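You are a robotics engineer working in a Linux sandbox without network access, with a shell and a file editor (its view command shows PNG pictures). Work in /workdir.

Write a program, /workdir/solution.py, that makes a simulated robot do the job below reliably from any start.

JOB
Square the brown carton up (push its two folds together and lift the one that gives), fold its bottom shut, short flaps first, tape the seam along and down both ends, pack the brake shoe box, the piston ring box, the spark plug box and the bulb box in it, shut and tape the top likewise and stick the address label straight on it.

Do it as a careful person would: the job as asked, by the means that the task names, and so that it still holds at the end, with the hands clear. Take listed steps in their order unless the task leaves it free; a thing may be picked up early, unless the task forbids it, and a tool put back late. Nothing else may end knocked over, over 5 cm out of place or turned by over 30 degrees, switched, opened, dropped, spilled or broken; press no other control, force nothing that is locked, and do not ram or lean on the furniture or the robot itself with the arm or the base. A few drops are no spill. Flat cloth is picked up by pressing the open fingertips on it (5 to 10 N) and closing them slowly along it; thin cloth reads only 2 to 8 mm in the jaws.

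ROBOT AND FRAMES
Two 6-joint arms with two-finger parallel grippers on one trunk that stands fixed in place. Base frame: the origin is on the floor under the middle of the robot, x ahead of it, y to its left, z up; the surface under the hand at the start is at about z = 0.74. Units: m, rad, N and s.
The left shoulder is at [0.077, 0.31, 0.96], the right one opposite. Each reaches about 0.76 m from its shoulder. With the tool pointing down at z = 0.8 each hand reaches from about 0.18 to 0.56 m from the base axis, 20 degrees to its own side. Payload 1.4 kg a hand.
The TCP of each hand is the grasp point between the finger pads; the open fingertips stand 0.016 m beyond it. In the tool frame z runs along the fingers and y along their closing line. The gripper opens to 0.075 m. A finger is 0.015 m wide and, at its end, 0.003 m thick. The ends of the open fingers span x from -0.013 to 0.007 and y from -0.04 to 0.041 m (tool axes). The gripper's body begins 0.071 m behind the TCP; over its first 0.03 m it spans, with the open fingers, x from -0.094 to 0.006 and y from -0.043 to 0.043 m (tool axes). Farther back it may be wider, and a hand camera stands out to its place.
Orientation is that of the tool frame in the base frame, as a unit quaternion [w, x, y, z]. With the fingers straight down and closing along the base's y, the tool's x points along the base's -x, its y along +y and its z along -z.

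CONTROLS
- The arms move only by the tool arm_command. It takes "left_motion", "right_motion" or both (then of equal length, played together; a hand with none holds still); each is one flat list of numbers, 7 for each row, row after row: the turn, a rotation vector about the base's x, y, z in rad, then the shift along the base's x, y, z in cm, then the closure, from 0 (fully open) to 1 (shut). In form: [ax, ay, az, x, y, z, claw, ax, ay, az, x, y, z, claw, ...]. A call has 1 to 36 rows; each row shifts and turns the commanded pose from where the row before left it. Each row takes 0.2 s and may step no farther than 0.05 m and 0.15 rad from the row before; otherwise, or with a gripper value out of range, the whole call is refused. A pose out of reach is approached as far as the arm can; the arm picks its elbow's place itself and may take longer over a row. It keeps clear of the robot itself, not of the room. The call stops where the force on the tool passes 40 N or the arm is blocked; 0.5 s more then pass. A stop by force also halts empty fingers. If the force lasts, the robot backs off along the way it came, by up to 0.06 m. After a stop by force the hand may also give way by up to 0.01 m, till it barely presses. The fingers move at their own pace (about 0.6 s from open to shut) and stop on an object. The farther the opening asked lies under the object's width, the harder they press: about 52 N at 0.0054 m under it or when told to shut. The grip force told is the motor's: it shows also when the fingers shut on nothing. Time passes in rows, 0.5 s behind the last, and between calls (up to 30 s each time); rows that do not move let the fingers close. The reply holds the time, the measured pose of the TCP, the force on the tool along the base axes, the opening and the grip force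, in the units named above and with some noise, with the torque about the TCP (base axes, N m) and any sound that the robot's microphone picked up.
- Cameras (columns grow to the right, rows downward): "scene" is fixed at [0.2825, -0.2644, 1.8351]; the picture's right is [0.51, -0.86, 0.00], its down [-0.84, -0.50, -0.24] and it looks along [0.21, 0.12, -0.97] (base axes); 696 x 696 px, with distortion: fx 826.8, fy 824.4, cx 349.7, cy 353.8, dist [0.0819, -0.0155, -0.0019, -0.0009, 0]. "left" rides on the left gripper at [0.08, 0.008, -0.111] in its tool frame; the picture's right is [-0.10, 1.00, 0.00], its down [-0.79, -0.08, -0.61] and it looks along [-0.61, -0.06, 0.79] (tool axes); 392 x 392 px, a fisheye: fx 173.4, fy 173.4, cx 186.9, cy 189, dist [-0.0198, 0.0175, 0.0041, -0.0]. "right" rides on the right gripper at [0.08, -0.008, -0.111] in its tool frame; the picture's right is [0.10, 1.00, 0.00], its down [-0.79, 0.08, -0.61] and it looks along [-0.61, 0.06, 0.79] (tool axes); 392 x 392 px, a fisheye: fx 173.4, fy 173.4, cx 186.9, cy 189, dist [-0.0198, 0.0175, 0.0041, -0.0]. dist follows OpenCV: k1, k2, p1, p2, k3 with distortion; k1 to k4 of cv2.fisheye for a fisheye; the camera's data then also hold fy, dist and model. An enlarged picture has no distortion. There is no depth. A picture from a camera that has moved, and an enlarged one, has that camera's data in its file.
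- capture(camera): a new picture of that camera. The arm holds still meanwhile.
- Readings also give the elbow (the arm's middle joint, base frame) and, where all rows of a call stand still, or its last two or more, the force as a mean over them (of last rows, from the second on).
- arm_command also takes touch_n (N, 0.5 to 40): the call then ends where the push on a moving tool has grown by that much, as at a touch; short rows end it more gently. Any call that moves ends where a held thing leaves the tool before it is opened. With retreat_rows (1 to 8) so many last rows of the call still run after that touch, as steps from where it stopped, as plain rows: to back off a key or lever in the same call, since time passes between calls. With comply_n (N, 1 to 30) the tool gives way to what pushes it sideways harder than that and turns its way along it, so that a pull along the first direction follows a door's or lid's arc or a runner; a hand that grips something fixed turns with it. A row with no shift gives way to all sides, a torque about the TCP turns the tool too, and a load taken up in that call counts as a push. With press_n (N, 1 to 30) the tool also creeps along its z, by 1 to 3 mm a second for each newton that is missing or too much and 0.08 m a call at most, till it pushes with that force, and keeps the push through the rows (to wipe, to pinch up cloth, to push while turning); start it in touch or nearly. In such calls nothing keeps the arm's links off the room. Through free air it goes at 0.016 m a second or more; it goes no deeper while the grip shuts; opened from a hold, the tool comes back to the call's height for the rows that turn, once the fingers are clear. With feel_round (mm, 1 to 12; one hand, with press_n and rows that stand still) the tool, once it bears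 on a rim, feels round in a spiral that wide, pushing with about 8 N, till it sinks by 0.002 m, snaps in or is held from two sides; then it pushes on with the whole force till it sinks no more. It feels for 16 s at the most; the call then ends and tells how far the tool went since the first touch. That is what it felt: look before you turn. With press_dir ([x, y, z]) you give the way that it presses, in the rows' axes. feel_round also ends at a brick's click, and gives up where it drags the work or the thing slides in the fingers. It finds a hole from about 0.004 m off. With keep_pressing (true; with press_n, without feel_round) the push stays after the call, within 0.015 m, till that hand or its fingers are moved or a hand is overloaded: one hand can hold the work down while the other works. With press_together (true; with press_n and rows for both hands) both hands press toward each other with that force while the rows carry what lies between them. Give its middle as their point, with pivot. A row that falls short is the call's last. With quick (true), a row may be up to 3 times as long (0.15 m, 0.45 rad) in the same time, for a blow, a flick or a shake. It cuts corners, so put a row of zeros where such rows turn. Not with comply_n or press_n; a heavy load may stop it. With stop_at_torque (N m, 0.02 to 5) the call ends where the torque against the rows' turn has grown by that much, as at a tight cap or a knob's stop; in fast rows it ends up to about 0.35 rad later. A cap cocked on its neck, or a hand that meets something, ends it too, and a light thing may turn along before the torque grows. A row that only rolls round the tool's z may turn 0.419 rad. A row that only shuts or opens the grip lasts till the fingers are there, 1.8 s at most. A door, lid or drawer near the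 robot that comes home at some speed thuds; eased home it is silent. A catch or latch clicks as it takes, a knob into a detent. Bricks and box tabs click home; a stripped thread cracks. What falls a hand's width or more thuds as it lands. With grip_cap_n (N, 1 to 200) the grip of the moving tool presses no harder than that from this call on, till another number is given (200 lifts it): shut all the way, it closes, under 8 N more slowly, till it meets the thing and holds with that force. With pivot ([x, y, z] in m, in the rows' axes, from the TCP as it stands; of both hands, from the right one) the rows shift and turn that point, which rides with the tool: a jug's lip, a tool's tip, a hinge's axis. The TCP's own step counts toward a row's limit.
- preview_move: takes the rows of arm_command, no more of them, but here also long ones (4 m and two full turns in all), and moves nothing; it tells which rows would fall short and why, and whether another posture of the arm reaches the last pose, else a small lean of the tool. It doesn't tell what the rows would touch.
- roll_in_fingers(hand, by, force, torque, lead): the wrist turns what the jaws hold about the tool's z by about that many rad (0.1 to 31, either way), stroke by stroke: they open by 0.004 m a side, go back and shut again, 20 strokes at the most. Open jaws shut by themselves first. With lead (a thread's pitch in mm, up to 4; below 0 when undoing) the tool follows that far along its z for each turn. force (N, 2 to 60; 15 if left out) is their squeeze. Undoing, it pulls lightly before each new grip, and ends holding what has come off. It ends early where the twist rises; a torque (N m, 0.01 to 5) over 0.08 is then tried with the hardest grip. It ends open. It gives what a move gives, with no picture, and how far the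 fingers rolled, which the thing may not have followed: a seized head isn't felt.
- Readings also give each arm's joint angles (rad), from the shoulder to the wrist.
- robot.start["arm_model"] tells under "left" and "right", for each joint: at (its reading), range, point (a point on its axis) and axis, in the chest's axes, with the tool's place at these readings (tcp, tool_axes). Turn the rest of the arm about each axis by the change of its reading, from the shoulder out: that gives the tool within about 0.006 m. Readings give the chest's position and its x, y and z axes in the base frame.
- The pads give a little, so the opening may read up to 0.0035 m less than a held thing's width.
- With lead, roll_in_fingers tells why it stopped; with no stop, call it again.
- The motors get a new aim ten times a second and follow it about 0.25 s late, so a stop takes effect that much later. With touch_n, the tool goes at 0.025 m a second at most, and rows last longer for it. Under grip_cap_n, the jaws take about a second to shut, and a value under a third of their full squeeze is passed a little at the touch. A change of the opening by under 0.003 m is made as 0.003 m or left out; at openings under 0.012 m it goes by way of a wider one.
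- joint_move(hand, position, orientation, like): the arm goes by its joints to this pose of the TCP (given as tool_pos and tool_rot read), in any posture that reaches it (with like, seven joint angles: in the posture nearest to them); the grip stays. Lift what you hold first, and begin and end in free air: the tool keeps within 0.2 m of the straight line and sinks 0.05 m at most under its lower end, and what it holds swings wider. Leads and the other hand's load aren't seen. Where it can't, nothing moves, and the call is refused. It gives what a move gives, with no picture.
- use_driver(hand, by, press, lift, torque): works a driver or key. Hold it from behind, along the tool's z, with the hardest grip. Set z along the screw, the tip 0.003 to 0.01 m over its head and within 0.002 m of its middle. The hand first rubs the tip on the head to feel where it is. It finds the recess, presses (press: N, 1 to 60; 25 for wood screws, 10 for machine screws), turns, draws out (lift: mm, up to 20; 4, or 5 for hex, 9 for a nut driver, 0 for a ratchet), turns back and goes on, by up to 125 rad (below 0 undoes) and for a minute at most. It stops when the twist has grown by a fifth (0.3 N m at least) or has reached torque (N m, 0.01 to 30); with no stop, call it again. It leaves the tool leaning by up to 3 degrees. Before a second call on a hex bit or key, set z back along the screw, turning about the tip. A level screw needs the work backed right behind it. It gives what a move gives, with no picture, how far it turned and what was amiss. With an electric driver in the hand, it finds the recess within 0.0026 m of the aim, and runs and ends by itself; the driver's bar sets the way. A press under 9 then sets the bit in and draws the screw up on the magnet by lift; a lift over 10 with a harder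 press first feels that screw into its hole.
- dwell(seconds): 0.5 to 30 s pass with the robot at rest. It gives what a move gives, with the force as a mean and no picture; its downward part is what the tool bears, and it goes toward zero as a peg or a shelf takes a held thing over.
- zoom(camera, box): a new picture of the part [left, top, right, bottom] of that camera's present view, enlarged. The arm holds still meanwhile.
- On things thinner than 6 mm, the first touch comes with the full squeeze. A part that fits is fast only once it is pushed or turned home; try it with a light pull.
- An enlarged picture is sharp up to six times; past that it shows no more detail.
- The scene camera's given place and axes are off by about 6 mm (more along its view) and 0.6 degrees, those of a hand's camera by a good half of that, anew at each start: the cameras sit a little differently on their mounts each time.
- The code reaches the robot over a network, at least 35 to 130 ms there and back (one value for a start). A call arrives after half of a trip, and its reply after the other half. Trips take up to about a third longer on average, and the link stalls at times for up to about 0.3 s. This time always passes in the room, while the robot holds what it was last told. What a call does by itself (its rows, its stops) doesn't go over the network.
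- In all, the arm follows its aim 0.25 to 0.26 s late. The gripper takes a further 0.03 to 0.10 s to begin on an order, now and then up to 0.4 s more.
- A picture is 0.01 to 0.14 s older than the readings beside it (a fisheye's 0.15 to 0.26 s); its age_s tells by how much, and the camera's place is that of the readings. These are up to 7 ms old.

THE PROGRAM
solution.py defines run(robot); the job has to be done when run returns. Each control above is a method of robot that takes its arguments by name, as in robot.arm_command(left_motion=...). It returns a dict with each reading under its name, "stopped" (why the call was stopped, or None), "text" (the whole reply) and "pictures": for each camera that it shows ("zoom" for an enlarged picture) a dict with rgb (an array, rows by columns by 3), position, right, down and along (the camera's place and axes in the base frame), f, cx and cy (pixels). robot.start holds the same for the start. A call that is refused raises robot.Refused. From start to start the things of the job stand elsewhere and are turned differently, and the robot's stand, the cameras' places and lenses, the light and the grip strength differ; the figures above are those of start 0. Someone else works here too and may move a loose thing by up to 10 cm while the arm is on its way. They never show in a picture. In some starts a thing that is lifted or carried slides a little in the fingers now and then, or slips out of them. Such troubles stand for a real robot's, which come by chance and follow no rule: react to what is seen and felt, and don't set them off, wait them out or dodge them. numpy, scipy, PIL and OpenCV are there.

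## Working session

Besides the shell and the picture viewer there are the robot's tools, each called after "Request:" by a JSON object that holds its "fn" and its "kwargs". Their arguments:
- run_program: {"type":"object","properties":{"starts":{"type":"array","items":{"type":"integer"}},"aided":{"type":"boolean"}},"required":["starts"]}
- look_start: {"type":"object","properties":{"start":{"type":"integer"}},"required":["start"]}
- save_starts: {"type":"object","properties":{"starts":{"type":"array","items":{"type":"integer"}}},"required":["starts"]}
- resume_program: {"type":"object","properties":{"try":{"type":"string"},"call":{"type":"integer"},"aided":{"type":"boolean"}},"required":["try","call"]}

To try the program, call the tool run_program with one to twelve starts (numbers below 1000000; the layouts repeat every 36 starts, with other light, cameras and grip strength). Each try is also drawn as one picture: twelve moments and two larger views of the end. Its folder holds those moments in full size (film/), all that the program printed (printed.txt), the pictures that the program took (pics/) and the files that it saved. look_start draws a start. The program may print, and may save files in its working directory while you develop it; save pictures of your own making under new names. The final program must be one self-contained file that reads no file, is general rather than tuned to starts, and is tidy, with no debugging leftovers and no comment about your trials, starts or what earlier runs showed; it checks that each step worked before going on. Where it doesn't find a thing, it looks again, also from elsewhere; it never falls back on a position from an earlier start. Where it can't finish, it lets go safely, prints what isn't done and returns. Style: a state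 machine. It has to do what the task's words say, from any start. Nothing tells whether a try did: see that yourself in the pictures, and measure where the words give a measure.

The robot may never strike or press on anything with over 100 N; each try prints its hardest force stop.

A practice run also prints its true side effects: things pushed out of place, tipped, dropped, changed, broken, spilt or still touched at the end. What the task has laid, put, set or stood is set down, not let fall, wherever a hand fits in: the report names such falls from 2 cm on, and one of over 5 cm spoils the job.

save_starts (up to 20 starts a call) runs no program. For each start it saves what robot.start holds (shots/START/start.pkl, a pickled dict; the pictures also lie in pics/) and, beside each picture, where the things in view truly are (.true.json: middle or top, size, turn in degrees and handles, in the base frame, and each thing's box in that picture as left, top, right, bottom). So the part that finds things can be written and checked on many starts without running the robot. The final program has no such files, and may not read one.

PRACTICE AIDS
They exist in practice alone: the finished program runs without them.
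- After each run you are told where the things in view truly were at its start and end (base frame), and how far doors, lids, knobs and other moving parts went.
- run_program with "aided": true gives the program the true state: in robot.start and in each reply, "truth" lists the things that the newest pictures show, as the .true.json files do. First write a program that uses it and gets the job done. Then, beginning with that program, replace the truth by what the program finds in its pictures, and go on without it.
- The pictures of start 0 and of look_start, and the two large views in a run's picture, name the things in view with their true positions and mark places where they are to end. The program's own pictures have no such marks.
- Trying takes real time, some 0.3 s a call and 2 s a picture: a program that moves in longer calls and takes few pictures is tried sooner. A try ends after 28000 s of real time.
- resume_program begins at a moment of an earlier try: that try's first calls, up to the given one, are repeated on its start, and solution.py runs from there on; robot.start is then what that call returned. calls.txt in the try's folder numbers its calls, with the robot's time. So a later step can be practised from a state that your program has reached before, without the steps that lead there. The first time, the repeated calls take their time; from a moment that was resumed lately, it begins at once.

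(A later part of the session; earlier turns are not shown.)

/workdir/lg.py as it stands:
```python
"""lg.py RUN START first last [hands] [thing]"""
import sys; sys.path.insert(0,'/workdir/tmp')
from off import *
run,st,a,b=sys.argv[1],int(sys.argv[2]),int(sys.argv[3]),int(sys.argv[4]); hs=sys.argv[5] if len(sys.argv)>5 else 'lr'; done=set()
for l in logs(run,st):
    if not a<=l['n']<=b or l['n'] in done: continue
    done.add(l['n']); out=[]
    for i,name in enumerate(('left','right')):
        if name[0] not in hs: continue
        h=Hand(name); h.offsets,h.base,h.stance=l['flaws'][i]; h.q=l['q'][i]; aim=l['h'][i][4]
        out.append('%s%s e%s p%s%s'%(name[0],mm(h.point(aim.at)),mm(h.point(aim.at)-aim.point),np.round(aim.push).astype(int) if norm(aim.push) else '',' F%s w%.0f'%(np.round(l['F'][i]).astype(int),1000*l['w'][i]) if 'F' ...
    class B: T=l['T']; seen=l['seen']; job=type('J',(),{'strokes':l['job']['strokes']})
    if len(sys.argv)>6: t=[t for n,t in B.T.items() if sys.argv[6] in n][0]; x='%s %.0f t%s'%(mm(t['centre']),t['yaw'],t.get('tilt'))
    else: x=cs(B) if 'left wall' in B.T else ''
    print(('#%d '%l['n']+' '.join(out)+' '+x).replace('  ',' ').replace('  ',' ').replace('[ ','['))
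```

```bash
cd /workdir && python3 lg.py 103 11 197 206 lr | sed 's/ r\[[^]]*\] e\[[^]]*\] p[^F]*F\[[^]]*\] w[0-9]*//' | cut -c1-150; echo; python3 lg.py 103 18 235 250 l | cut -c1-150; python3 lg.py 103 33 222 231 l | cut -c1-150 | head -0
```

```text
#197 l[332 60 956] e[2 0 -2] p F[0 -2 -4] w16 C [396 -88 876] y18 p0 fb=90 lb=90 rb=90
#198 l[469 25 981] e[-13 9 -10] p F[2 -1 1] w75 C [396 -88 876] y18 p0 fb=90 lb=90 rb=90
#199 l[433 2 978] e[2 1 -11] p[-4 -1 -1] F[9 -2 1] w61 C [387 -91 876] y18 p0 bb=10 fb=90 ft=5 lb=90 rb=90
#200 l[420 0 978] e[4 3 -6] p[-5 -1 -3] F[10 -3 0] w45 C [378 -94 876] y18 p0 bb=12 fb=90 ft=10 lb=90 rb=90
#201 l[407 -4 978] e[4 3 3] p[-5 -1 -5] F[12 -1 2] w45 C [368 -97 874] y18 p1 bb=12 fb=90 ft=17 lb=90 rb=90
#202 l[404 -4 976] e[12 6 13] p[-4 -1 -7] F[9 0 7] w45 C [368 -97 874] y18 p1 bb=14 fb=90 ft=17 lb=90 rb=90
#203 l[402 -8 961] e[17 4 13] p[-2 -1 -9] F[5 6 12] w46 C [368 -97 874] y18 p1 bb=22 fb=90 ft=17 lb=90 rb=90
#204 l[393 -5 930] e[30 20 -3] p[0 0 -15] F[2 6 12] w45 C [368 -97 874] y18 p1 bb=10 fb=90 ft=17 lb=90 rb=90
#205 l[392 -5 930] e[29 20 -3] p[0 0 -15] F[1 5 12] w45 C [368 -97 874] y18 p1 bb=10 bt=-3 fb=52 ft=17? lb=87 rb=87
#206 l[392 -4 930] e[29 21 -3] p[0 0 -15] F[2 5 11] w45 C [368 -97 874] y18 p1 bb=10 bt=-4 fb=52 ft=17 lb=87 rb=87

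#235 l[499 26 986] e[-7 7 -4] p F[2 -1 0] w75 C [412 -101 876] y17 p0 fb=90 ft=-2 lb=90 rb=90
#236 l[461 9 981] e[7 5 -8] p[-4 -1 -1] F[10 -2 -1] w60 C [406 -102 876] y17 p0 bb=10 fb=90 lb=90 rb=90
#237 l[444 11 980] e[5 11 -4] p[-5 -1 -3] F[10 -2 2] w45 C [396 -101 876] y20 p0 bb=12 fb=90 ft=8 lb=90 rb=90
#238 l[432 7 979] e[6 11 4] p[-5 -1 -5] F[9 2 6] w45 C [389 -103 875] y21 p1 bb=14 fb=90 ft=13 lb=90 rb=90
#239 l[424 2 973] e[9 8 10] p[-4 -1 -7] F[9 5 10] w45 C [383 -106 874] y21 p1 bb=16 fb=90 ft=17 lb=90 rb=90
#240 l[405 -9 944] e[-4 -1 -4] p[-2 -1 -9] F[4 5 12] w46 C [383 -106 874] y21 p1 bb=65 fb=90 ft=17 lb=90 rb=90
#241 l[402 -7 935] e[16 14 2] p[0 0 -15] F[-2 4 14] w46 C [402 -98 876] y21 p0 bb=76 fb=90 ft=4 lb=90 rb=90
#242 l[400 -7 934] e[15 14 1] p[0 0 -15] F[-2 3 15] w46 C [401 -99 876] y21 p0 bb=77 bt=4 fb=79 ft=4? lb=89 rb=89
#243 l[400 -7 934] e[15 14 1] p[0 0 -15] F[-1 3 15] w46 C [401 -99 876] y21 p0 bb=77 bt=4 fb=79 ft=5 lb=89 rb=89
#244 l[400 -7 934] e[15 14 1] p[0 0 -15] F[-3 2 15] w46 C [401 -99 876] y21 p0 bb=77 bt=4 fb=79 ft=5? lb=89 rb=89
#245 l[400 -7 934] e[15 14 1] p[0 0 -15] F[-2 4 16] w46 C [401 -99 876] y21 p0 bb=77 bt=4 fb=79 ft=5? lb=89 rb=89
#246 l[400 -7 934] e[15 14 1] p[0 0 -15] F[-2 3 15] w46 C [401 -99 876] y21 p0 bb=77 bt=4 fb=79 ft=5? lb=89 rb=89
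#247 l[400 -7 934] e[15 14 1] p[0 0 -15] F[-1 4 16] w46 C [401 -99 876] y21 p0 bb=77 bt=4 fb=79 ft=5? lb=89 rb=89
#248 l[400 -7 934] e[15 14 1] p[0 0 -15] F[-1 4 16] w46 C [401 -99 876] y21 p0 bb=77 bt=4 fb=79 ft=5? lb=89 rb=89
#249 l[400 -7 934] e[15 14 1] p[0 0 -15] F[-2 3 16] w46 C [401 -99 876] y21 p0 bb=77 bt=4 fb=79 ft=5? lb=89 rb=89
#250 l[400 -7 934] e[15 14 1] p[0 0 -15] F[-2 3 15] w46 C [401 -99 876] y21 p0 bb=77 bt=4 fb=79 ft=5? lb=89 rb=89
```

```bash
cd /workdir && wc -l arm.py plan.py vis.py eye.py job.py dev.py exp.py && cat job.py
```

```text
   454 arm.py
   392 plan.py
   227 vis.py
   337 eye.py
   830 job.py
   168 dev.py
     2 exp.py
  2410 total
from eye import *

# --------------------------------------------------------------------------
# The job
# --------------------------------------------------------------------------
CREASE_SETS = 8               # seconds for which a crease is held bent
SQUARE_ENOUGH = 14            # degrees
LABEL_DROOP = 15              # degrees by which it hangs below the line of the fingers
PACKING_TILTS = (12, 20)
SIDE_STEPS = vec(0, 14, -14, 28, -28, 42, -42) / 1000
SQUEEZE_LEANS = ((14, -6), (18, -10), (12, -2), (22, -6))
LOOKOUTS = {'left': ((0.3, 0.33, 0.95, 0, 20), (0.36, 0.14, 1.08, -30, 30), (0.48, 0.28, 0.98, 0, 45)),
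            'right': ((0.35, -0.55, 0.92, -30, 20), (0.33, -0.42, 1.06, 0, 25), (0.46, -0.6, 0.97, -30, 40),
                      (0.36, -0.16, 1.08, 30, 30))}
MOST_SETBACKS = 7             # in one state
WEIGHTS = {'brake shoe box': 2.5, 'piston ring box': 0.5, 'spark plug box': 0.5, 'bulb box': 0.3}


class Job:
    """A state machine: each state is a method that does one step, checks it and names the next state."""

    def __init__(self, arms, eye):
        self.arms, self.eye = arms, eye
        self.left, self.right = self.hands = arms.hands
        self.state = 'calibrate'
        self.things = {}              # what stands on the table beside the carton, by name
        self.carton = None
        self.view = None              # the last picture of it
        self.guesses = []             # other states in which the last step may have left it
        self.held = None              # the hand, what it holds, where that was and how it is held
        self.gun_home = None
        self.packed = {}
        self.setbacks = 0             # in the present state
        self.strokes = 0              # of tape, two to a seam
        self.aside = 0.0              # how far beside the seam the roller has to be aimed

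    def run(self):
        while self.state:
            try:
                if self.setbacks and self.carton:
                    self.look()
                self.state, self.setbacks = getattr(self, self.state)(), 0
            except (Trouble, self.arms.robot.Refused) as trouble:
                print('%s: %s' % (self.state, trouble))
                self.setbacks += 1
                self.let_go()
                if self.setbacks > MOST_SETBACKS:
                    print('Not done: the step "%s" and those after it.' % self.state)
                    return

    def let_go(self):
        """Stops pressing, puts back what is held and takes the hands out of the way."""
        for _ in range(3):
            with suppress(Trouble, self.arms.robot.Refused):
                for hand in self.hands:
                    self.withdraw(hand)
                if self.held:
                    self.put_back(*self.held)
                self.park()
                return

    def withdraw(self, hand):
        holding = self.held and self.held[0] is hand and (hand.width > 0.012 or self.held[1] == 'label')
        if self.held and self.held[0] is hand and not holding:
            self.released(hand)
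        hand.trim = 0 * hand.trim
        here = Aim(hand.point(), hand.R, hand.aim.grip if holding else min(hand.aim.grip, closure(hand.width + 0.012)))
        self.arms.go(hand, here, hold=2)
        ways = [here.by(np.outer((0.3, 0.6, 1), 0.06 * unit(way))) for way in (Z, -hand.R[:, 2], Z - hand.R[:, 2], Z + hand.side * Y)]
        best = max(ways, key=lambda way: scores(hand, way.point - way.R @ TIP, np.array([way.R] * 3), self.obstacles(), hand.width).sum())
        self.arms.go(hand, best.but(point=best.point[-1]), speed=0.05)

    def released(self, hand):
        self.held, hand.load, hand.carried = None, (0.0, ZERO), NOTHING

    def put_back(self, hand, name, there, way):
        if name == 'gun':
            return self.lay_gun(there, way)
        if name == 'label':
            return self.return_label(there, way)
        aim = way.at(there.centre, way.yaw, there.centre[2] - there.size[2] / 2)
        self.arms.travel(hand, aim.by(0.06 * Z, grip=SHUT), self.obstacles())
        self.set_down(hand, name, way, aim)
        self.things[name] = there
        self.arms.shift(hand, 0.07 * Z)

    # ---- shared ----------------------------------------------------------
    def others(self, *but):
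        return [block for name, block in self.things.items() if name not in but]

    def obstacles(self, *but):
        return self.others(*but) + (self.carton.blocks() if self.carton else [])

    def park(self, *hands):
        for hand in hands or self.hands:
            rests = resting(hand)
            rest = min(rests, key=lambda aim: self.eye.hiding(hand, aim) + 0.015 * rests.index(aim))
            if norm(hand.point() - rest.point) > 0.03:
                self.arms.travel(hand, rest, self.obstacles())

    def seek(self, name, find, view=None):
        """Looks for a thing from above; where it does not show, the hands look for it from nearer by."""
        found = find(view or self.eye.view())
        for hand in (self.right,) if name == 'tape gun' else self.hands:
            for x, y, z, azimuth, tilt in LOOKOUTS[hand.name]:
                aim = Aim(vec(x, y, z), tool(azimuth, tilt), OPEN)
                if not found and hand.gaps(hand.angles(aim), self.obstacles(), 0.075) > 0.02:
                    self.arms.travel(hand, aim, self.obstacles())
                    found = find(self.eye.view(hand))
            if not found or name != 'tape gun':
                self.park(hand)
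        if not found:
            raise Trouble('the %s is nowhere to be seen' % name)
        return found

    def locate(self, names, view):
        for name in names:
            self.things[name] = self.seek(name, lambda view: self.eye.item(view, name, self.carton), view)

    def glance(self):
        """Where the carton is, with the hands left where they are."""
        self.view = self.eye.view(around=self.carton.c * (1, 1, 0) + 0.85 * Z)
        return self.eye.carton(self.view, self.carton, *self.guesses)

    def look(self):
        """Parks the hands and looks at the carton."""
        self.park()
        self.carton = self.glance() or self.seek(
            'carton', lambda view: self.eye.carton_anywhere(view, self.carton, *self.guesses))
        self.guesses = []
        return self.carton

    def approach(self, aims_for):
        """Brings the hands to their aims beside the carton, and again if it has been moved meanwhile."""
        for _ in range(3):
            before = self.carton
            for hand, aim in zip(self.hands, aims_for(before)):
                if aim is not None:
                    self.arms.travel(hand, aim.but(push=ZERO), self.obstacles())
            now = self.glance()
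            if now and norm(now.c - before.c) < 0.015 and abs(now.yaw - before.yaw) < 5:
                return before
            self.carton = now or before
            self.look()
        raise Trouble('the carton does not stay in its place')

    def spot(self, x, y):
        """A place near this one where the carton can turn clear of the table's edge and the label."""
        def cost(xy):
            gap = min(self.things[name].distance(vec(*xy, self.things[name].centre[2])) for name in ('label', 'feeder'))
            return norm(xy - (x, y)) + 3 * max(0, 0.18 - gap)

        least = min(max(self.eye.edges[0] + 0.1, x - 0.025), x)
        return min((vec(u, v) for u in np.linspace(least, x, 4) for v in np.linspace(y - 0.05, y, 6)), key=cost)

    def work_pose(self, upright):
        x = np.clip(self.eye.edges[0] + 0.105, 0.385, 0.45)
        y = np.interp(x, (0.41, 0.45), (-0.075, -0.04) if upright else (-0.11, -0.06))
        return self.spot(x, y), 19 if upright else np.interp(x, (0.41, 0.45), (15, 18))

    # ---- items -----------------------------------------------------------
    def pick(self, hand, name, choose):
        """Takes an item with the grasp that choose gives for it."""
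        for _ in range(3):
            item = self.things[name]
            grasp = choose(item)
            self.arms.travel(hand, grasp.pick.by(0.055 * Z), self.obstacles())
            self.arms.settle(hand)
            self.things[name] = self.eye.item_again(self.eye.view(hand), name, item)
            if not self.things[name]:
                del self.things[name]
                raise Trouble('the %s is gone from its place' % name)
            shift = self.things[name].centre - item.centre
            if norm(shift) < 0.02 and abs(wrap(bearing(self.things[name].R[:, 0]) - bearing(item.R[:, 0]), 180)) < 10:
                break
        else:
            raise Trouble('the %s does not stay in its place' % name)
        self.arms.go(hand, grasp.pick.by(shift + 0.03 * Z), grasp.pick.by(shift), speed=0.06)
        self.arms.settle(hand)
        self.arms.grip(hand, SHUT, grip_cap_n=25)
        hand.trim = 0 * hand.trim
        self.check_held(hand, name, grasp.width)
        self.held = hand, name, self.things.pop(name), grasp
        hand.load, hand.carried = (WEIGHTS[name], ZERO), grasp.balls()
        self.arms.shift(hand, 0.07 * Z)
        self.check_held(hand, name, grasp.width)
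        return grasp

    def check_held(self, hand, name, width):
        if abs(hand.width - width) > 0.009:
            raise Trouble('the %s is not in the %s hand' % (name, hand.name))

    def set_down(self, hand, name, grasp, aim):
        """Lowers the held item until it stands, and lets go of it."""
        self.check_held(hand, name, grasp.width)
        self.arms.go(hand, aim.by(0.012 * Z, grip=SHUT), speed=0.08)
        self.arms.learn(hand)
        self.arms.go(hand, aim.but(grip=SHUT, push=-(2 + hand.load[0]) * Z), speed=0.03, hold=1)
        height = hand.point(ZERO)[2] - aim.point[2]
        self.released(hand)
        self.arms.go(hand, aim.by(height * Z, grip=closure(grasp.width + 0.009)), hold=3)
        hand.trim = 0 * hand.trim
        return height

    def shelf(self, hand, name, item):
        """The best grasp of an item, with a free place where the hand can put it for the left hand to take."""
        blocks, (near, left) = self.others(name), self.eye.edges
        flat = self.carton.blocks()
        if hand is self.left:
            places = [(vec(x, y, TABLE), blocks + flat) for x in np.arange(near + 0.06, 0.58, 0.025)
                      for y in np.arange(0.155, left - 0.04, 0.025)]
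        else:
            places = [(self.carton.c + k * self.carton.a + 2 * CARD * Z, blocks) for k in (0.06, 0.02)]
        options = []
        for (point, near_by), swing in product(places, (0, 20, -20, 40, -40)):
            way = point - self.left.base
            there = lying(point, bearing(way) + swing, item.size, point[2])
            rim = there.centre + (np.array(list(product((-0.5, 0, 0.5), (-0.5, 0.5), (0,)))) * item.size) @ there.R.T
            gap = min(block.distance(rim).min() for block in near_by)
            if gap > 0.015 and rim[:, 0].min() > near + 0.01 and rim[:, 1].max() < left - 0.025:
                options.append((abs(norm(way[:2]) - 0.36) + abs(swing) / 400 + 3 * max(0, 0.045 - gap)
                                - 0.4 * point[1], there))
        options = [there for _, there in sorted(options, key=lambda pair: pair[0])[:40]]
        best = (-np.inf, None, None)
        for merit, grasp in grasps(hand, item, blocks, range(0, 56, 9), (0, 12, -12), (0, -0.3))[:30]:
            if merit < best[0]:
                break
            for rank, (there, half) in enumerate(product(options, (0, 180))):
                aim = grasp.at(there.centre, bearing(there.R[:, 0]) + half, there.centre[2] - item.size[2] / 2)
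                if merit - rank / 200 > best[0] and ease(hand, [aim, aim.by(0.07 * Z)], blocks) > 0.4:
                    best = merit - rank / 200, grasp, (aim, there)
        return best

    def packing_grasps(self, name, item):
        return grasps(self.left, item, self.others(name), PACKING_TILTS)

    def shelve(self, name):
        """Moves an item to the left, or on to the flat carton first if only the right hand reaches it."""
        plans = {hand: self.shelf(hand, name, self.things[name]) for hand in self.hands
                 if hand is self.left or self.things[name].centre[1] < 0.15 and isinstance(self.carton, Tube)
                 and self.things[name].centre[2] - self.things[name].size[2] / 2 < TABLE + CARD}
        hand = max(plans, key=lambda hand: plans[hand][0] - 0.45 * (hand is self.right))
        first = self.things[name]

        def choose(item):
            if item is not first:
                plans[hand] = self.shelf(hand, name, item)
            if plans[hand][1] is None:
                raise Trouble('the %s is out of reach' % name)
            return plans[hand][1]

        self.park(hand.other)
        grasp = self.pick(hand, name, choose)
        aim, there = plans[hand][2]
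        self.arms.travel(hand, aim.by(0.06 * Z, grip=SHUT), self.obstacles())
        self.set_down(hand, name, grasp, aim)
        self.things[name] = there
        self.arms.shift(hand, 0.07 * Z)

    # ---- the gun ---------------------------------------------------------
    def lift_gun(self, grip):
        hand = self.right
        for _ in range(3):
            gun = self.things['gun']
            if ease(hand, [on_handle(gun, grip)]) < 0.15:
                return False
            self.arms.travel(hand, on_handle(gun, grip).by(0.06 * Z), self.obstacles())
            self.arms.settle(hand)
            self.things['gun'] = self.eye.gun(self.eye.view(hand)) or self.seek('tape gun', self.eye.gun)
            if norm(on_handle(self.things['gun'], grip).point - on_handle(gun, grip).point) < 0.02:
                break
        else:
            raise Trouble('the tape gun does not stay in its place')
        aim = on_handle(self.things['gun'], grip)
        self.arms.go(hand, aim.by(0.04 * Z), aim, speed=0.06)
        self.arms.settle(hand)
        self.arms.grip(hand, SHUT, grip_cap_n=200)
        hand.trim = 0 * hand.trim
        self.check_held(hand, 'tape gun', HANDLE_WIDTH)
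        self.gun_home = self.gun_home or self.things['gun']
        self.held = hand, 'gun', self.things.pop('gun'), grip
        hand.load = 3.5, grip.T @ (0.03 * X - HANDLE)
        hand.carried = np.array([[*(grip.T @ (centre - HANDLE)), radius] for centre, radius in GUN_BALLS])
        self.arms.shift(hand, 0.06 * Z)
        self.check_held(hand, 'tape gun', HANDLE_WIDTH)
        return True

    def lay_gun(self, gun, grip):
        hand, aim = self.right, on_handle(gun, grip).but(grip=SHUT)
        self.arms.travel(hand, aim.by(0.05 * Z), self.obstacles())
        self.arms.settle(hand)
        self.arms.go(hand, aim, speed=0.04)
        self.released(hand)
        self.arms.go(hand, aim, hold=1)
        self.arms.grip(hand, closure(0.06))
        hand.trim = 0 * hand.trim
        self.things['gun'] = gun
< truncated lines 307-544 >
...ight']) < 45:
            raise Trouble('a short flap has sprung back')
        return 'long_flaps'

    def long_flaps(self):
        """The right hand keeps the short flaps down till the near flap covers them, then that flap till the far one is down."""
        arms, left, right = self.arms, self.left, self.right

        def before(box):
            aim = pinch_near(box, box.angle['near'])
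            return aim.by(-0.06 * aim.R[:, 2], grip=closure(0.04))

        box = self.approach(lambda box: (before(box), bar(box).by(0.07 * Z)))
        arms.go(left, pinch_near(box, box.angle['near']).but(grip=closure(0.04)), speed=0.08)
        arms.grip(left, SHUT, grip_cap_n=200)
        if not 0.001 < left.width < 0.007:
            raise Trouble('the near flap is not in the hand')
        arms.go(right, bar(box).but(push=-2 * Z), speed=0.04)

        def rolled(angle):
            return pinch_near(box, angle).but(push=-3 * Z, twist=0.6 * spring('near', angle) * box.a)

        arms.go(left, *(rolled(angle) for angle in (15, 35, 55) if angle > box.angle['near'] or angle == 55), rate=25)
        arms.go(right, right.aim.by(0.08 * Z, push=ZERO))
        arms.go(left, rolled(72), rate=25)
        box.angle.update(near=72, left=90, right=90)
        arms.travel(right, shove_near(box, 72).by(0.04 * Z, push=ZERO), self.obstacles())
        arms.go(right, shove_near(box, 72), speed=0.04)
        arms.go(left, left.aim.by(0.004 * Z, push=ZERO, twist=ZERO, grip=closure(0.016)), hold=2)
        arms.shift(left, -0.07 * left.aim.R[:, 2])
        arms.go(right, shove_near(box, 90).but(push=-18 * Z), speed=0.04)
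        if right.point()[2] > box.rim + 0.016:
            raise Trouble('the near flap does not go down')
        box.angle.update(near=90)
        first = min(box.angle['far'], 45)
        beyond = hook_far(box, first).by(0.035 * box.f, push=ZERO)
        arms.travel(left, beyond.by(0.05 * Z), self.obstacles(), beyond)
        for angle in (15, 30, 45, 60, 75):
            if angle > first:
                arms.go(left, hook_far(box, angle), speed=0.05)
                arms.learn(left)
        left.trim = 0 * left.trim
        arms.go(left, hold_seam(box), speed=0.04)
        arms.go(right, right.aim.by(0.05 * Z, push=ZERO))
        box.angle.update(far=90)
        if left.point()[2] > box.rim + 0.016:
            raise Trouble('the long flaps do not go down')
        self.park(right)
        return 'tape'

    def roll_along(self, path, push):
        """Presses the roller on and rolls it; tells how often the tape ripped, and how early the roller touched."""
        arms, hand, hold = self.arms, self.right, self.left.aim
        away, first = -unit(push), path[0]
        arms.go(hand, first.by(0.035 * away), first.by(0.022 * away), speed=0.08)
        arms.learn(hand)
        before = arms.rips
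        arms.go(hand, first.by(-0.02 * away), speed=0.04)
        early = (hand.point(first.at) - first.point) @ away
        for aim in path:
            arms.move(hold.but(push=hold.push - push * (0.55, 0.55, 0)), aim.by(early * away, push=push), speed=0.04)
            if arms.rips == before and norm(aim.point - first.point) > 0.06:
                break
        arms.move(hold, [hand.aim.but(push=ZERO), hand.aim.by(0.035 * away, push=ZERO)], speed=0.08)
        print('  rips',arms.rips-before,'early %.3f'%early,gs(arms) if 'red tape gun' in arms.T else '')
        self.check_held(hand, 'tape gun', HANDLE_WIDTH)
        return arms.rips - before, early

    def lay_tape(self, path, push, enough):
        """Tape comes off the roll only on the seam, so the roller tries further aside till it is heard all the way."""
        def beside(aside):
            return [aim.by(aside * self.carton.f) for aim in path]

        for aside in self.aside + SIDE_STEPS:
            rips, early = self.roll_along(beside(aside), push)
            if rips:
                break
        else:
            raise Trouble('the tape does not take')
        self.aside = aside
        for nudged in (aside + 0.006, aside - 0.006):
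            if rips < enough:
                rips, early = self.roll_along(beside(nudged), push)
                self.aside = nudged if rips >= enough else aside
        return early

    def stroke(self):
        """Tapes up the right end, and along the seam to past its middle."""
        arms, hand, box = self.arms, self.right, self.carton
        wall = -OUTSIDE[1] / 2 - ROLLER_RADIUS
        arms.travel(hand, roller(box, wall - 0.04, -0.066, -60), self.obstacles())
        wall -= self.lay_tape([roller(box, wall, height, -60).by(0.008 * box.f) for height in np.linspace(-0.066, 0, 8)],
                              7 * box.a, 3)
        arms.go(hand, roller(box, wall - 0.025, 0.045, -50), speed=0.08, rate=25)
        self.lay_tape([roller(box, wall + along, ROLLER_RADIUS, -40) for along in np.linspace(0.03, 0.165, 8)], -7 * Z, 5)
        arms.go(hand, roller(box, 0.022, 0.064, -40), roller(box, -0.19, 0.064, -40))

    def tape(self):
        """One stroke of the gun, while the left hand holds the lid."""
        arms, left = self.arms, self.left
        if left.aim.push[2] == 0:
            hold = hold_seam(self.approach(lambda box: (hold_seam(box).by(0.03 * Z), None)))
            arms.go(left, hold.but(push=ZERO), hold, speed=0.08)
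        hold = left.aim
        self.take_gun()
        self.carton = self.glance() or self.carton
        self.stroke()
        self.lay_gun(GUN_REST, TAPE_GRIP)
        arms.go(left, hold.but(push=ZERO), hold.by(0.05 * Z, push=ZERO))
        box = self.look()
        here, beyond = self.eye.taped(self.view, box)
        if not here:
            raise Trouble('the tape is not on the seam')
        self.strokes += 1
        return 'turn' if not beyond else 'gun_back' if self.packed else 'tip'

    def gun_back(self):
        for _ in range(3):
            gun = self.things['gun'] = self.seek('tape gun', self.eye.gun)
            if norm(gun.centre - self.gun_home.centre) < 0.025 and gun.R[:, 0] @ self.gun_home.R[:, 0] > cos(12):
                return 'label'
            self.carry_gun(self.gun_home)
            self.park(self.right)
        raise Trouble('the tape gun is not back in its place')

    def turn_to(self, xy, yaw):
        """Turns and shifts the shut carton between the hands."""
        arms = self.arms
        for _ in range(6):
            turn = wrap(yaw - self.carton.yaw + 60) - 60
            if abs(turn) < 5 and norm(self.carton.c[:2] - xy) < 0.018:
                self.carton = self.carton.moved(self.carton.c, wrap(self.carton.yaw, 180))
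                return
            plan = []

            def beside(aim, height):
                return aim.by(height * Z - 0.025 * unit(aim.push), push=ZERO)

            def above(box):
                plan[:] = turning(self.hands, box, xy, wrap(yaw - box.yaw + 60) - 60, self.others())
                if plan[0] < -0.1:
                    raise Trouble('the corners of the carton are out of reach')
                return beside(plan[1][0], 0.045), beside(plan[2][0], 0.045)

            self.approach(above)
            _, left, right, there = plan
            arms.move(beside(left[0], 0), beside(right[0], 0), speed=0.08)
            arms.move(left[0], right[0], speed=0.04)
            self.guesses = [there]
            arms.move(left[1:], right[1:], speed=0.07, rate=25, hold=1)
            self.carton, self.guesses = there, [self.carton]
            arms.move(*([beside(aims[-1], 0), beside(aims[-1], 0.045)] for aims in (left, right)), speed=0.08)
            self.look()
        raise Trouble('the carton does not turn')

    def tipping_spot(self):
        x = np.clip(self.eye.edges[0] + 0.1, 0.41, 0.45)
        return self.spot(x, np.interp(x, (0.42, 0.45), (-0.11, -0.09)))

    def turn(self):
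        """Brings the other end of the seam to the right."""
        xy, yaw = self.work_pose(True) if self.packed else (self.tipping_spot(), 5)
        self.turn_to(xy, 180 + yaw)
        return 'tape'

    def tip(self):
        """Tips the carton forward on to a long wall, its open end toward the robot."""
        arms = self.arms
        if isinstance(self.carton, Tube):
            return 'right_up'
        self.turn_to(self.tipping_spot(), 5)
        forward = min(0.065, 0.48 - self.carton.c[0])

        def beside(box, out, up):
            return [tipping(hand, box, forward)[0].by(out * hand.side * box.a - 0.02 * box.f + up * Z) for hand in self.hands]

        box = self.approach(lambda box: beside(box, 0.04, 0.02))
        arms.move(*beside(box, 0.02, 0))
        arms.learn(*self.hands)
        paths = {hand: tipping(hand, box, forward) for hand in self.hands}
        arms.move(*(aims[0].by(0.012 * hand.side * box.a) for hand, aims in paths.items()), speed=0.04)
        held = [[aim.by(0.002 * hand.side * box.a, push=0.3 * Z - 5 * hand.side * box.a) for aim in aims]
                for hand, aims in paths.items()]
        arms.move(*(aims[0] for aims in held), speed=0.03)
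        self.guesses = [Tube(box.c + forward * box.f, box.yaw, 90, shut=True)]
        arms.move(*(aims[1:] for aims in held), speed=0.05, rate=25)
        self.carton, self.guesses = self.guesses[0], [box]
        arms.move(*([aims[-1], aims[-1].by(0.025 * hand.side * box.a + 0.02 * Z)] for hand, aims in paths.items()), speed=0.05)
        for hand in self.hands:
            hand.trim = 0 * hand.trim
        if not isinstance(self.look(), Tube):
            raise Trouble('the carton has not tipped')
        return 'right_up'

    def right_up(self):
        if isinstance(self.carton, Tube):
            self.roll(self.carton, Box(*self.work_pose(True), UPRIGHT), OUTSIDE[2] / 2)
        return 'pack'

    def pack(self):
        """Two items side by side, and the light ones on top of them."""
        hand, names = self.left, [name for name in ITEMS if name not in self.packed]
        if not names:
            return 'short_flaps'
        name = names[0]
        box = self.look()
        if name not in self.things and self.eye.inside(self.view, name, box):
            self.packed[name] = 0, 0, TABLE
            return 'pack'
        self.locate(names, self.eye.view())

        def choose(item):
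            rated = self.packing_grasps(name, item)
            if not rated:
                raise Trouble('the %s cannot be taken as it lies' % name)
            return max(rated, key=lambda pair: pair[0] + min(0.5, room(pair[1])[0]))[1]

        def room(grasp):
            return max((ease(hand, entry(grasp, self.carton, along, 0, TABLE + 2 * CARD), self.carton.blocks()), along)
                       for along in (-0.01, -0.02, -0.03, -0.04, -0.05))

        if not self.packing_grasps(name, self.things[name]):
            self.shelve(name)
            return 'pack'
        grasp = self.pick(hand, name, choose)
        box, along = self.carton, room(grasp)[1]
        row = -0.037 if len(self.packed) % 2 == 0 else 0.037
        below = [place for place in self.packed.values() if place[0] == row]
        along, under = below[0][1:] if below else (along, TABLE + 2 * CARD)
        over, *down, aim = entry(grasp, box, along, row, under)
        self.arms.travel(hand, over, self.obstacles(), speed=0.15)
        self.check_held(hand, name, grasp.width)
        self.arms.learn(hand)
        self.arms.go(hand, *down, speed=0.08)
        height = self.set_down(hand, name, grasp, aim)
        self.packed[name] = row, along, under + height + grasp.size[2]
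        self.arms.go(hand, *(step.but(grip=hand.aim.grip) for step in down[::-1] + [over]), speed=0.1)
        return 'pack'

    def label(self):
        """The left hand lays the label on the lid, and lets go of it once the right hand has pressed it on."""
        arms, left, right = self.arms, self.left, self.right
        self.look()
        home, grip = self.take_label()
        hover = lay_label(label_place(self.carton), grip)[0]
        arms.travel(left, hover.by(0.035 * Z), self.obstacles(), speed=0.15)
        arms.go(left, hover, speed=0.04)
        arms.settle(left)
        self.carton = self.glance() or self.carton
        way = left.R @ grip.T @ rot(Y, LABEL_DROOP)
        hanging = Block(left.point() + (LABEL_FREE - LABEL[0] / 2) * way[:, 0], LABEL, way)
        seen = self.eye.label_near(self.view, hanging)
        print('  hanging',seen and mm(seen.centre-hanging.centre),seen and '%.0f'%(place_of(seen)[2]-place_of(hanging)[2]))
        if not seen and self.eye.label_near(self.eye.view(around=home.centre), home):
            self.released(left)
            raise Trouble('the label is still on its feeder')
        place, seen = label_place(self.carton), seen or hanging
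        back = rot(Z, place_of(hanging)[2] - place_of(seen)[2])
        aims = [aim.but(point=place.centre + back @ (aim.point - place.centre + hanging.centre - seen.centre), R=back @ aim.R)
                for aim in lay_label(place, grip)]
        arms.go(left, *aims[:2], speed=0.04)
        arms.learn(left)
        self.released(left)
        self.things['label'], self.state = place, 'smooth'
        arms.go(left, *aims[2:], speed=0.04, hold=1)
        arms.travel(right, dab(place, 0.04).by(0.03 * Z), self.obstacles())
        arms.go(right, *dabbing(place, 0.04), dab(place, 0.04).by(0.012 * Z), *dabbing(place, 0.01), speed=0.06, hold=2)
        left.trim = 0 * left.trim
        arms.go(left, aims[-1].by(0.003 * Z, grip=closure(0.009)), hold=3)
        arms.go(left, left.aim.by(-0.035 * place.R[:, 0]), left.aim.by(-0.07 * place.R[:, 0] + 0.04 * Z), speed=0.04)
        arms.go(right, right.aim.by(0.03 * Z, push=ZERO))
        return 'smooth'

    def smooth(self):
        """Strokes the label from its middle outward while the left hand holds the carton."""
        arms, place = self.arms, label_place(self.carton)
        hold = hold_corner(self.carton)
        arms.travel(self.left, hold.by(0.03 * Z, push=ZERO), self.obstacles())
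        arms.go(self.left, hold.but(push=ZERO), hold, speed=0.08)
        arms.travel(self.right, dab(place, 0).by(0.02 * Z), self.obstacles())
        arms.go(self.right, *dabbing(place, -0.038), dab(place, -0.038).by(0.012 * Z), speed=0.06)
        for across, end in product((0, 0.025, -0.025), (-0.048, 0.048)):
            push = np.sign(end) * 3 * place.R[:, 0] - 6 * Z
            arms.go(self.right, *dabbing(place, -end / 5, across), dab(place, end, across, push), dab(place, end, across, -5 * Z),
                    dab(place, end, across).by(0.012 * Z), speed=0.06)
        arms.move(*([hand.aim.but(push=ZERO), hand.aim.by(0.05 * Z, push=ZERO)] for hand in self.hands))
        place = label_place(self.look())
        seen = self.eye.label_near(self.view, place)
        if not seen or abs(wrap(place_of(seen)[2] - place_of(place)[2], 90)) > 8:
            print('Not done: the label is not straight on the carton.')
        return None


def run(robot):
    arms = Arms(robot)
    Job(arms, Eye(arms)).run()
```

```bash
cd /workdir && sed -n 300,550p job.py
```

```text
    def take_gun(self):
        """The grip for taping can be had only where the gun lies turned to the left."""
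        if 'gun' not in self.things:
            self.things['gun'] = self.seek('tape gun', self.eye.gun)
        for _ in range(3):
            if self.lift_gun(TAPE_GRIP):
                return
            self.carry_gun(GUN_REST)
        raise Trouble('the tape gun cannot be taken for taping')

    def carry_gun(self, there):
        def merit(grip):
            aims = [on_handle(gun, grip).by(up * Z) for gun in (self.things['gun'], there) for up in (0, 0.06)]
            return min(ease(self.right, aims), 0.7)

        grip = max(CARRY_GRIPS, key=merit)
        if not self.lift_gun(grip):
            raise Trouble('the tape gun is out of reach')
        self.lay_gun(there, grip)

    # ---- the label -------------------------------------------------------
    def label_way(self, label):
        """The best way to hold the label for both peeling and laying: its merit, the pitch and the grip."""
        self.things.update(label=label, feeder=feeder(label))
        box, ways = self.carton, []
        blocks, under_lid = self.others('label', 'feeder') + box.blocks(), Block(box.c - 0.055 * Z, (SHORT, LONG, 0.1), box.R)
        for pitch, skew, flip in product((10, 15, 20, 25, 30), range(-20, 21, 10), (1, -1)):
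            grip = label_grip(skew, flip)
            merit = min(ease(self.left, peeling(label, pitch, grip), blocks),
                        ease(self.left, lay_label(label_place(box), grip), [under_lid]), 0.5)
            ways.append((merit - (pitch + abs(skew)) / 150, pitch, grip))
        return max(ways, key=lambda way: way[0])

    def take_label(self):
        """Peels the label off its feeder; tells where it lay and how it is held."""
        arms, hand = self.arms, self.left
        now = self.seek('label', self.eye.label)
        if self.label_way(now)[0] < 0.28:
            self.turn_to(vec(self.carton.c[0], -0.19), 10)
        for _ in range(3):
            label = now
            _, pitch, grip = self.label_way(label)
            before, pinch, *lifts = peeling(label, pitch, grip)
            arms.travel(hand, before, self.obstacles())
            arms.settle(hand)
            now = self.eye.label_near(self.eye.view(around=label.centre), label) or self.seek('label', self.eye.label)
            if norm(now.centre - label.centre) < 0.008:
                break
        else:
            raise Trouble('the label does not stay in its place')
        arms.go(hand, pinch, speed=0.04)
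        arms.settle(hand)
        hand.trim = 0 * hand.trim
        arms.grip(hand, SHUT, grip_cap_n=200)
        self.held = hand, 'label', self.things.pop('label'), (pitch, grip)
        arms.go(hand, *lifts, speed=0.04)
        hand.carried = np.array([[*(TIP + grip.T @ (ahead, 0, -ahead / 4)), 0.04] for ahead in (0.03, 0.07)])
        return label, grip

    def return_label(self, label, way):
        before, pinch, *lifts = peeling(label, *way)
        self.arms.travel(self.left, lifts[-1], self.obstacles(), speed=0.15)
        self.arms.go(self.left, *lifts[::-1], pinch.but(grip=SHUT), speed=0.04)
        self.released(self.left)
        self.things['label'] = label
        self.arms.grip(self.left, pinch.grip)
        self.arms.go(self.left, before, speed=0.04)

    # ---- states ----------------------------------------------------------
    def calibrate(self):
        """Each hand looks at the things from many postures; that shows where its fingers truly are."""
        self.things = {'all that lies about': Block((0.8, 0, TABLE), (1.2, 2, 0.17))}
        self.park()
        before, views = self.eye.overview(self.eye.view()), []
        if 'leaflet' in before:
            self.things['leaflet'] = before.pop('leaflet')
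        if len(before) < 2:
            raise Trouble('too few things are in view')
        middle = vec(*np.mean([place_of(thing)[:2] for thing in before.values()], axis=0), TABLE)
        for hand in self.hands:
            for aim in postures(hand, middle - (hand is self.right) * 0.08 * Y, self.others(), self.setbacks):
                self.arms.travel(hand, aim, self.others())
                views.append(self.eye.view(hand))
            self.park(hand)
        views.append(self.eye.view())
        after = self.eye.overview(views[-1])
        self.eye.calibrate(views, {name: after[name] for name in before if name in after
                                   and norm((place_of(after[name]) - place_of(before[name]))[:2]) < 0.003})
        return 'survey'

    def survey(self):
        view = self.eye.view()
        found = self.eye.overview(view)
        self.carton = found.pop('carton', None) or self.seek('carton', lambda view: self.eye.carton_anywhere(view, Tube(ZERO, 0, 2)))
        found['label'] = found.get('label') or self.seek('label', self.eye.label, view)
        self.things = {**found, 'feeder': feeder(found['label'])}
        self.things['gun'] = self.seek('tape gun', self.eye.gun, view)
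        return 'clear'

    def clear(self):
        """Makes room for the carton, and brings each item to where it can be taken for packing."""
        for _ in range(9):
            self.park()
            self.locate(ITEMS, self.eye.view())
            amiss = [name for name in ITEMS if self.in_the_way(self.things[name])
                     or max([merit for merit, _ in self.packing_grasps(name, self.things[name])], default=0) < 0.2]
            if not amiss:
                return 'square'
            self.shelve(min(amiss, key=lambda name: norm(self.things[name].centre - self.left.base)))
        raise Trouble('the items cannot be put in order')

    @staticmethod
    def in_the_way(item):
        return item.centre[1] - abs(item.R[1, :2]) @ item.size[:2] / 2 < 0.1

    def open_up(self, tube, stance, leans):
        """Pushes the right fold against a fingertip at the left one and lifts it; tells whether the carton has opened."""
        arms, first = self.arms, max(6, tube.angle)

        def press(*steps, **options):
            pairs = [squeeze(tube, angle, force, leans, stance) for angle, force in steps]
            arms.move(*map(list, zip(*pairs)), **{'speed': 0.04, **options})
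            return norm(self.left.point() - self.right.point())

        left, right = squeeze(tube, tube.angle, 0, leans, stance)
        arms.move(left.by(0.015 * Z, push=ZERO), right.by(0.015 * Z - 0.025 * tube.a))
        arms.settle(*self.hands)
        arms.move(left, right.by(-0.025 * tube.a), speed=0.03, hold=1)
        arms.go(self.right, right.but(push=4 * tube.a), speed=0.025)
        press((tube.angle, 8), speed=0.025, hold=1)
        if tube.angle > 25:
            return True
        before = press((first, 12), hold=1)
        press((first, 24), hold=2)
        press((first + 16, 24), speed=0.02)
        if before - press((first + 28, 12), hold=1) > 0.009 and norm(self.left.point() - left.point) < 0.018:
            return True
        press((first + 20, 8), (tube.angle, 6), (tube.angle, 0))
        arms.move(left.by(0.02 * Z, push=ZERO), right.by(0.02 * Z - 0.02 * tube.a), speed=0.05)
        return False

    def square(self):
        """Opens the carton between two fingertips, carries it to its place and bends it on till it stays open."""
        arms, tube = self.arms, self.look()
        if abs(tube.angle - 90) <= SQUARE_ENOUGH:
            return 'stand'
        goal = Tube((np.clip(self.eye.edges[0] + 0.12, 0.42, 0.47), -0.2), 0, 70)
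        shove = 0.008 * tube.a

        def merit(stance):
            aims = squeeze(tube, tube.angle, 18, SQUEEZE_LEANS[0], stance), squeeze(tube, 60, 8, (58, 0), stance)
            return (sum(min(ease(hand, both, self.others()), 0.7) for hand, both in zip(self.hands, zip(*aims)))
                    - abs(stance[0]) * 3 - abs(stance[1] - 6) / 150 - abs(stance[2] - 11) / 100)

        stance = max(product((0, 0.035, -0.035), (-8, 6, 16, 26, 35), (0, 11, 20, 28)), key=merit)
        tube = self.approach(lambda tube: [aim.by(0.02 * hand.side * tube.a + 0.06 * Z) for hand, aim
                                           in zip(self.hands, squeeze(tube, tube.angle, 0, SQUEEZE_LEANS[0], stance))])
        tube = tube.moved(tube.c + shove, tube.yaw)
        if not self.open_up(tube, stance, SQUEEZE_LEANS[self.setbacks % len(SQUEEZE_LEANS)]):
            raise Trouble('the carton does not open')
        left, right = squeeze(tube, 60, 8, (58, 0), stance)
        left_end, right_end = squeeze(goal, 60, 8, (58, 0), (stance[0], 6, 11))
        self.guesses = [Tube(tube.c, tube.yaw, 50), goal, Tube(goal.c, 0, 10), Tube(goal.c, 0, 120)]
        arms.move(left, right, speed=0.06, rate=20)
        arms.move([aim.by(0.012 * Z, push=aim.push * (1, 1, 0) + 2 * Z) for aim in (left, left_end)] + [left_end],
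                  [right.by(0.012 * Z), right_end.by(0.012 * Z), right_end], speed=0.06, rate=20)

        arms.go(self.right, *(bend(goal, angle, stance[0], 2.5, down) for angle, down in ((75, 2), (90, 3), (105, 4), (115, 5))),
                speed=0.06, rate=25)
        arms.go(self.right, bend(goal, 115, stance[0], 1, 6))
        arms.go(self.left, left_end.by(0.01 * goal.a + 0.005 * Z, push=ZERO), left_end.by(0.16 * goal.a + 0.1 * Z, push=ZERO))
        arms.go(self.right, bend(goal, 135, stance[0], 1, 8), speed=0.04)
        arms.wait(CREASE_SETS)
        arms.go(self.right, *(bend(goal, angle, stance[0], 0, down) for angle, down in ((130, 3), (115, 2), (100, 1), (82, 0))),
                speed=0.05, rate=25)
        arms.shift(self.right, 0.08 * Z - 0.03 * goal.a)
        self.carton, self.guesses = Tube(goal.c + 0.01 * goal.a, 0, 90), []
        if abs(self.look().angle - 90) > SQUARE_ENOUGH:
            raise Trouble('the carton does not stay square')
        return 'stand'

    def roll(self, tube, box, far_end):
        """Stands a lying carton up by its near upper flap."""
        arms, hand = self.arms, self.left
        way = max(((40, 0.03), (40, 0), (30, 0), (45, 0.05)),
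                  key=lambda way: min(ease(hand, roll_up(tube, box, far_end, *way)), 0.9) - way[1])

        def before(tube):
            return roll_up(tube, box, far_end, *way)[0].by(-0.07 * tube.f, grip=closure(0.04))

        arms.travel(self.right, resting(self.right)[2], self.obstacles())
        self.guesses = [box]
        tube = self.approach(lambda tube: (before(tube), None))
        aims = roll_up(tube, box, far_end, *way)
        arms.go(hand, aims[0].but(grip=closure(0.04)), speed=0.08)
        arms.grip(hand, SHUT, grip_cap_n=200)
        if not 0.001 < hand.width < 0.007:
            raise Trouble('the flap is not in the hand')
        arms.go(hand, *aims[1:], speed=0.08, rate=25)
        self.carton, self.guesses = box, [tube]
        arms.grip(hand, closure(0.03))
        arms.shift(hand, 0.02 * Z - 0.05 * hand.aim.R[:, 2])
        if not isinstance(self.look(), Box):
            raise Trouble('the carton has fallen back')

    def stand(self):
        if isinstance(self.carton, Tube):
            if abs(self.carton.angle - 90) > SQUARE_ENOUGH:
                return 'square'
            self.roll(self.carton, Box(*self.work_pose(False), UPSIDE_DOWN), WALL / 2 + FLAP)
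        return 'short_flaps'

    def short_flaps(self):
        """Both hands fold the short flaps in at once, so that their pushes cancel."""
        arms = self.arms

        def both(box, angle, off=0.0, up=0.0):
            return [fold_short(box, hand.name, angle).by(off * hand.side * box.a + up * Z) for hand in self.hands]

        first = min(self.carton.angle['left'], self.carton.angle['right'], 60)
        box = self.approach(lambda box: both(box, first, 0.03, 0.04))
        arms.move(*(aim.but(push=ZERO) for aim in both(box, first, 0.015)))
        arms.learn(*self.hands)
        arms.move(*(aim.but(push=ZERO) for aim in both(box, first)), speed=0.04)
        for angle in (15, 30, 50, 70, 90, 108) + ((122,) if not self.packed else ()):
            if angle > first:
                arms.move(*both(box, angle), speed=0.05)
                arms.learn(*self.hands)
        arms.wait(CREASE_SETS)
        for hand in self.hands:
            hand.trim = 0 * hand.trim
        arms.move(*([fold_short(box, hand.name, angle).by(up * Z, push=ZERO) for angle, up in ((95, 0), (70, 0.015), (60, 0.07))]
                    for hand in self.hands), speed=0.08)
        box.angle.update(left=70, right=70)
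        box = self.look()
        if min(box.angle['left'], box.angle['right']) < 45:
            raise Trouble('a short flap has sprung back')
        return 'long_flaps'

    def long_flaps(self):
        """The right hand keeps the short flaps down till the near flap covers them, then that flap till the far one is down."""
        arms, left, right = self.arms, self.left, self.right

        def before(box):
            aim = pinch_near(box, box.angle['near'])
            return aim.by(-0.06 * aim.R[:, 2], grip=closure(0.04))

        box = self.approach(lambda box: (before(box), bar(box).by(0.07 * Z)))
        arms.go(left, pinch_near(box, box.angle['near']).but(grip=closure(0.04)), speed=0.08)
        arms.grip(left, SHUT, grip_cap_n=200)
        if not 0.001 < left.width < 0.007:
```

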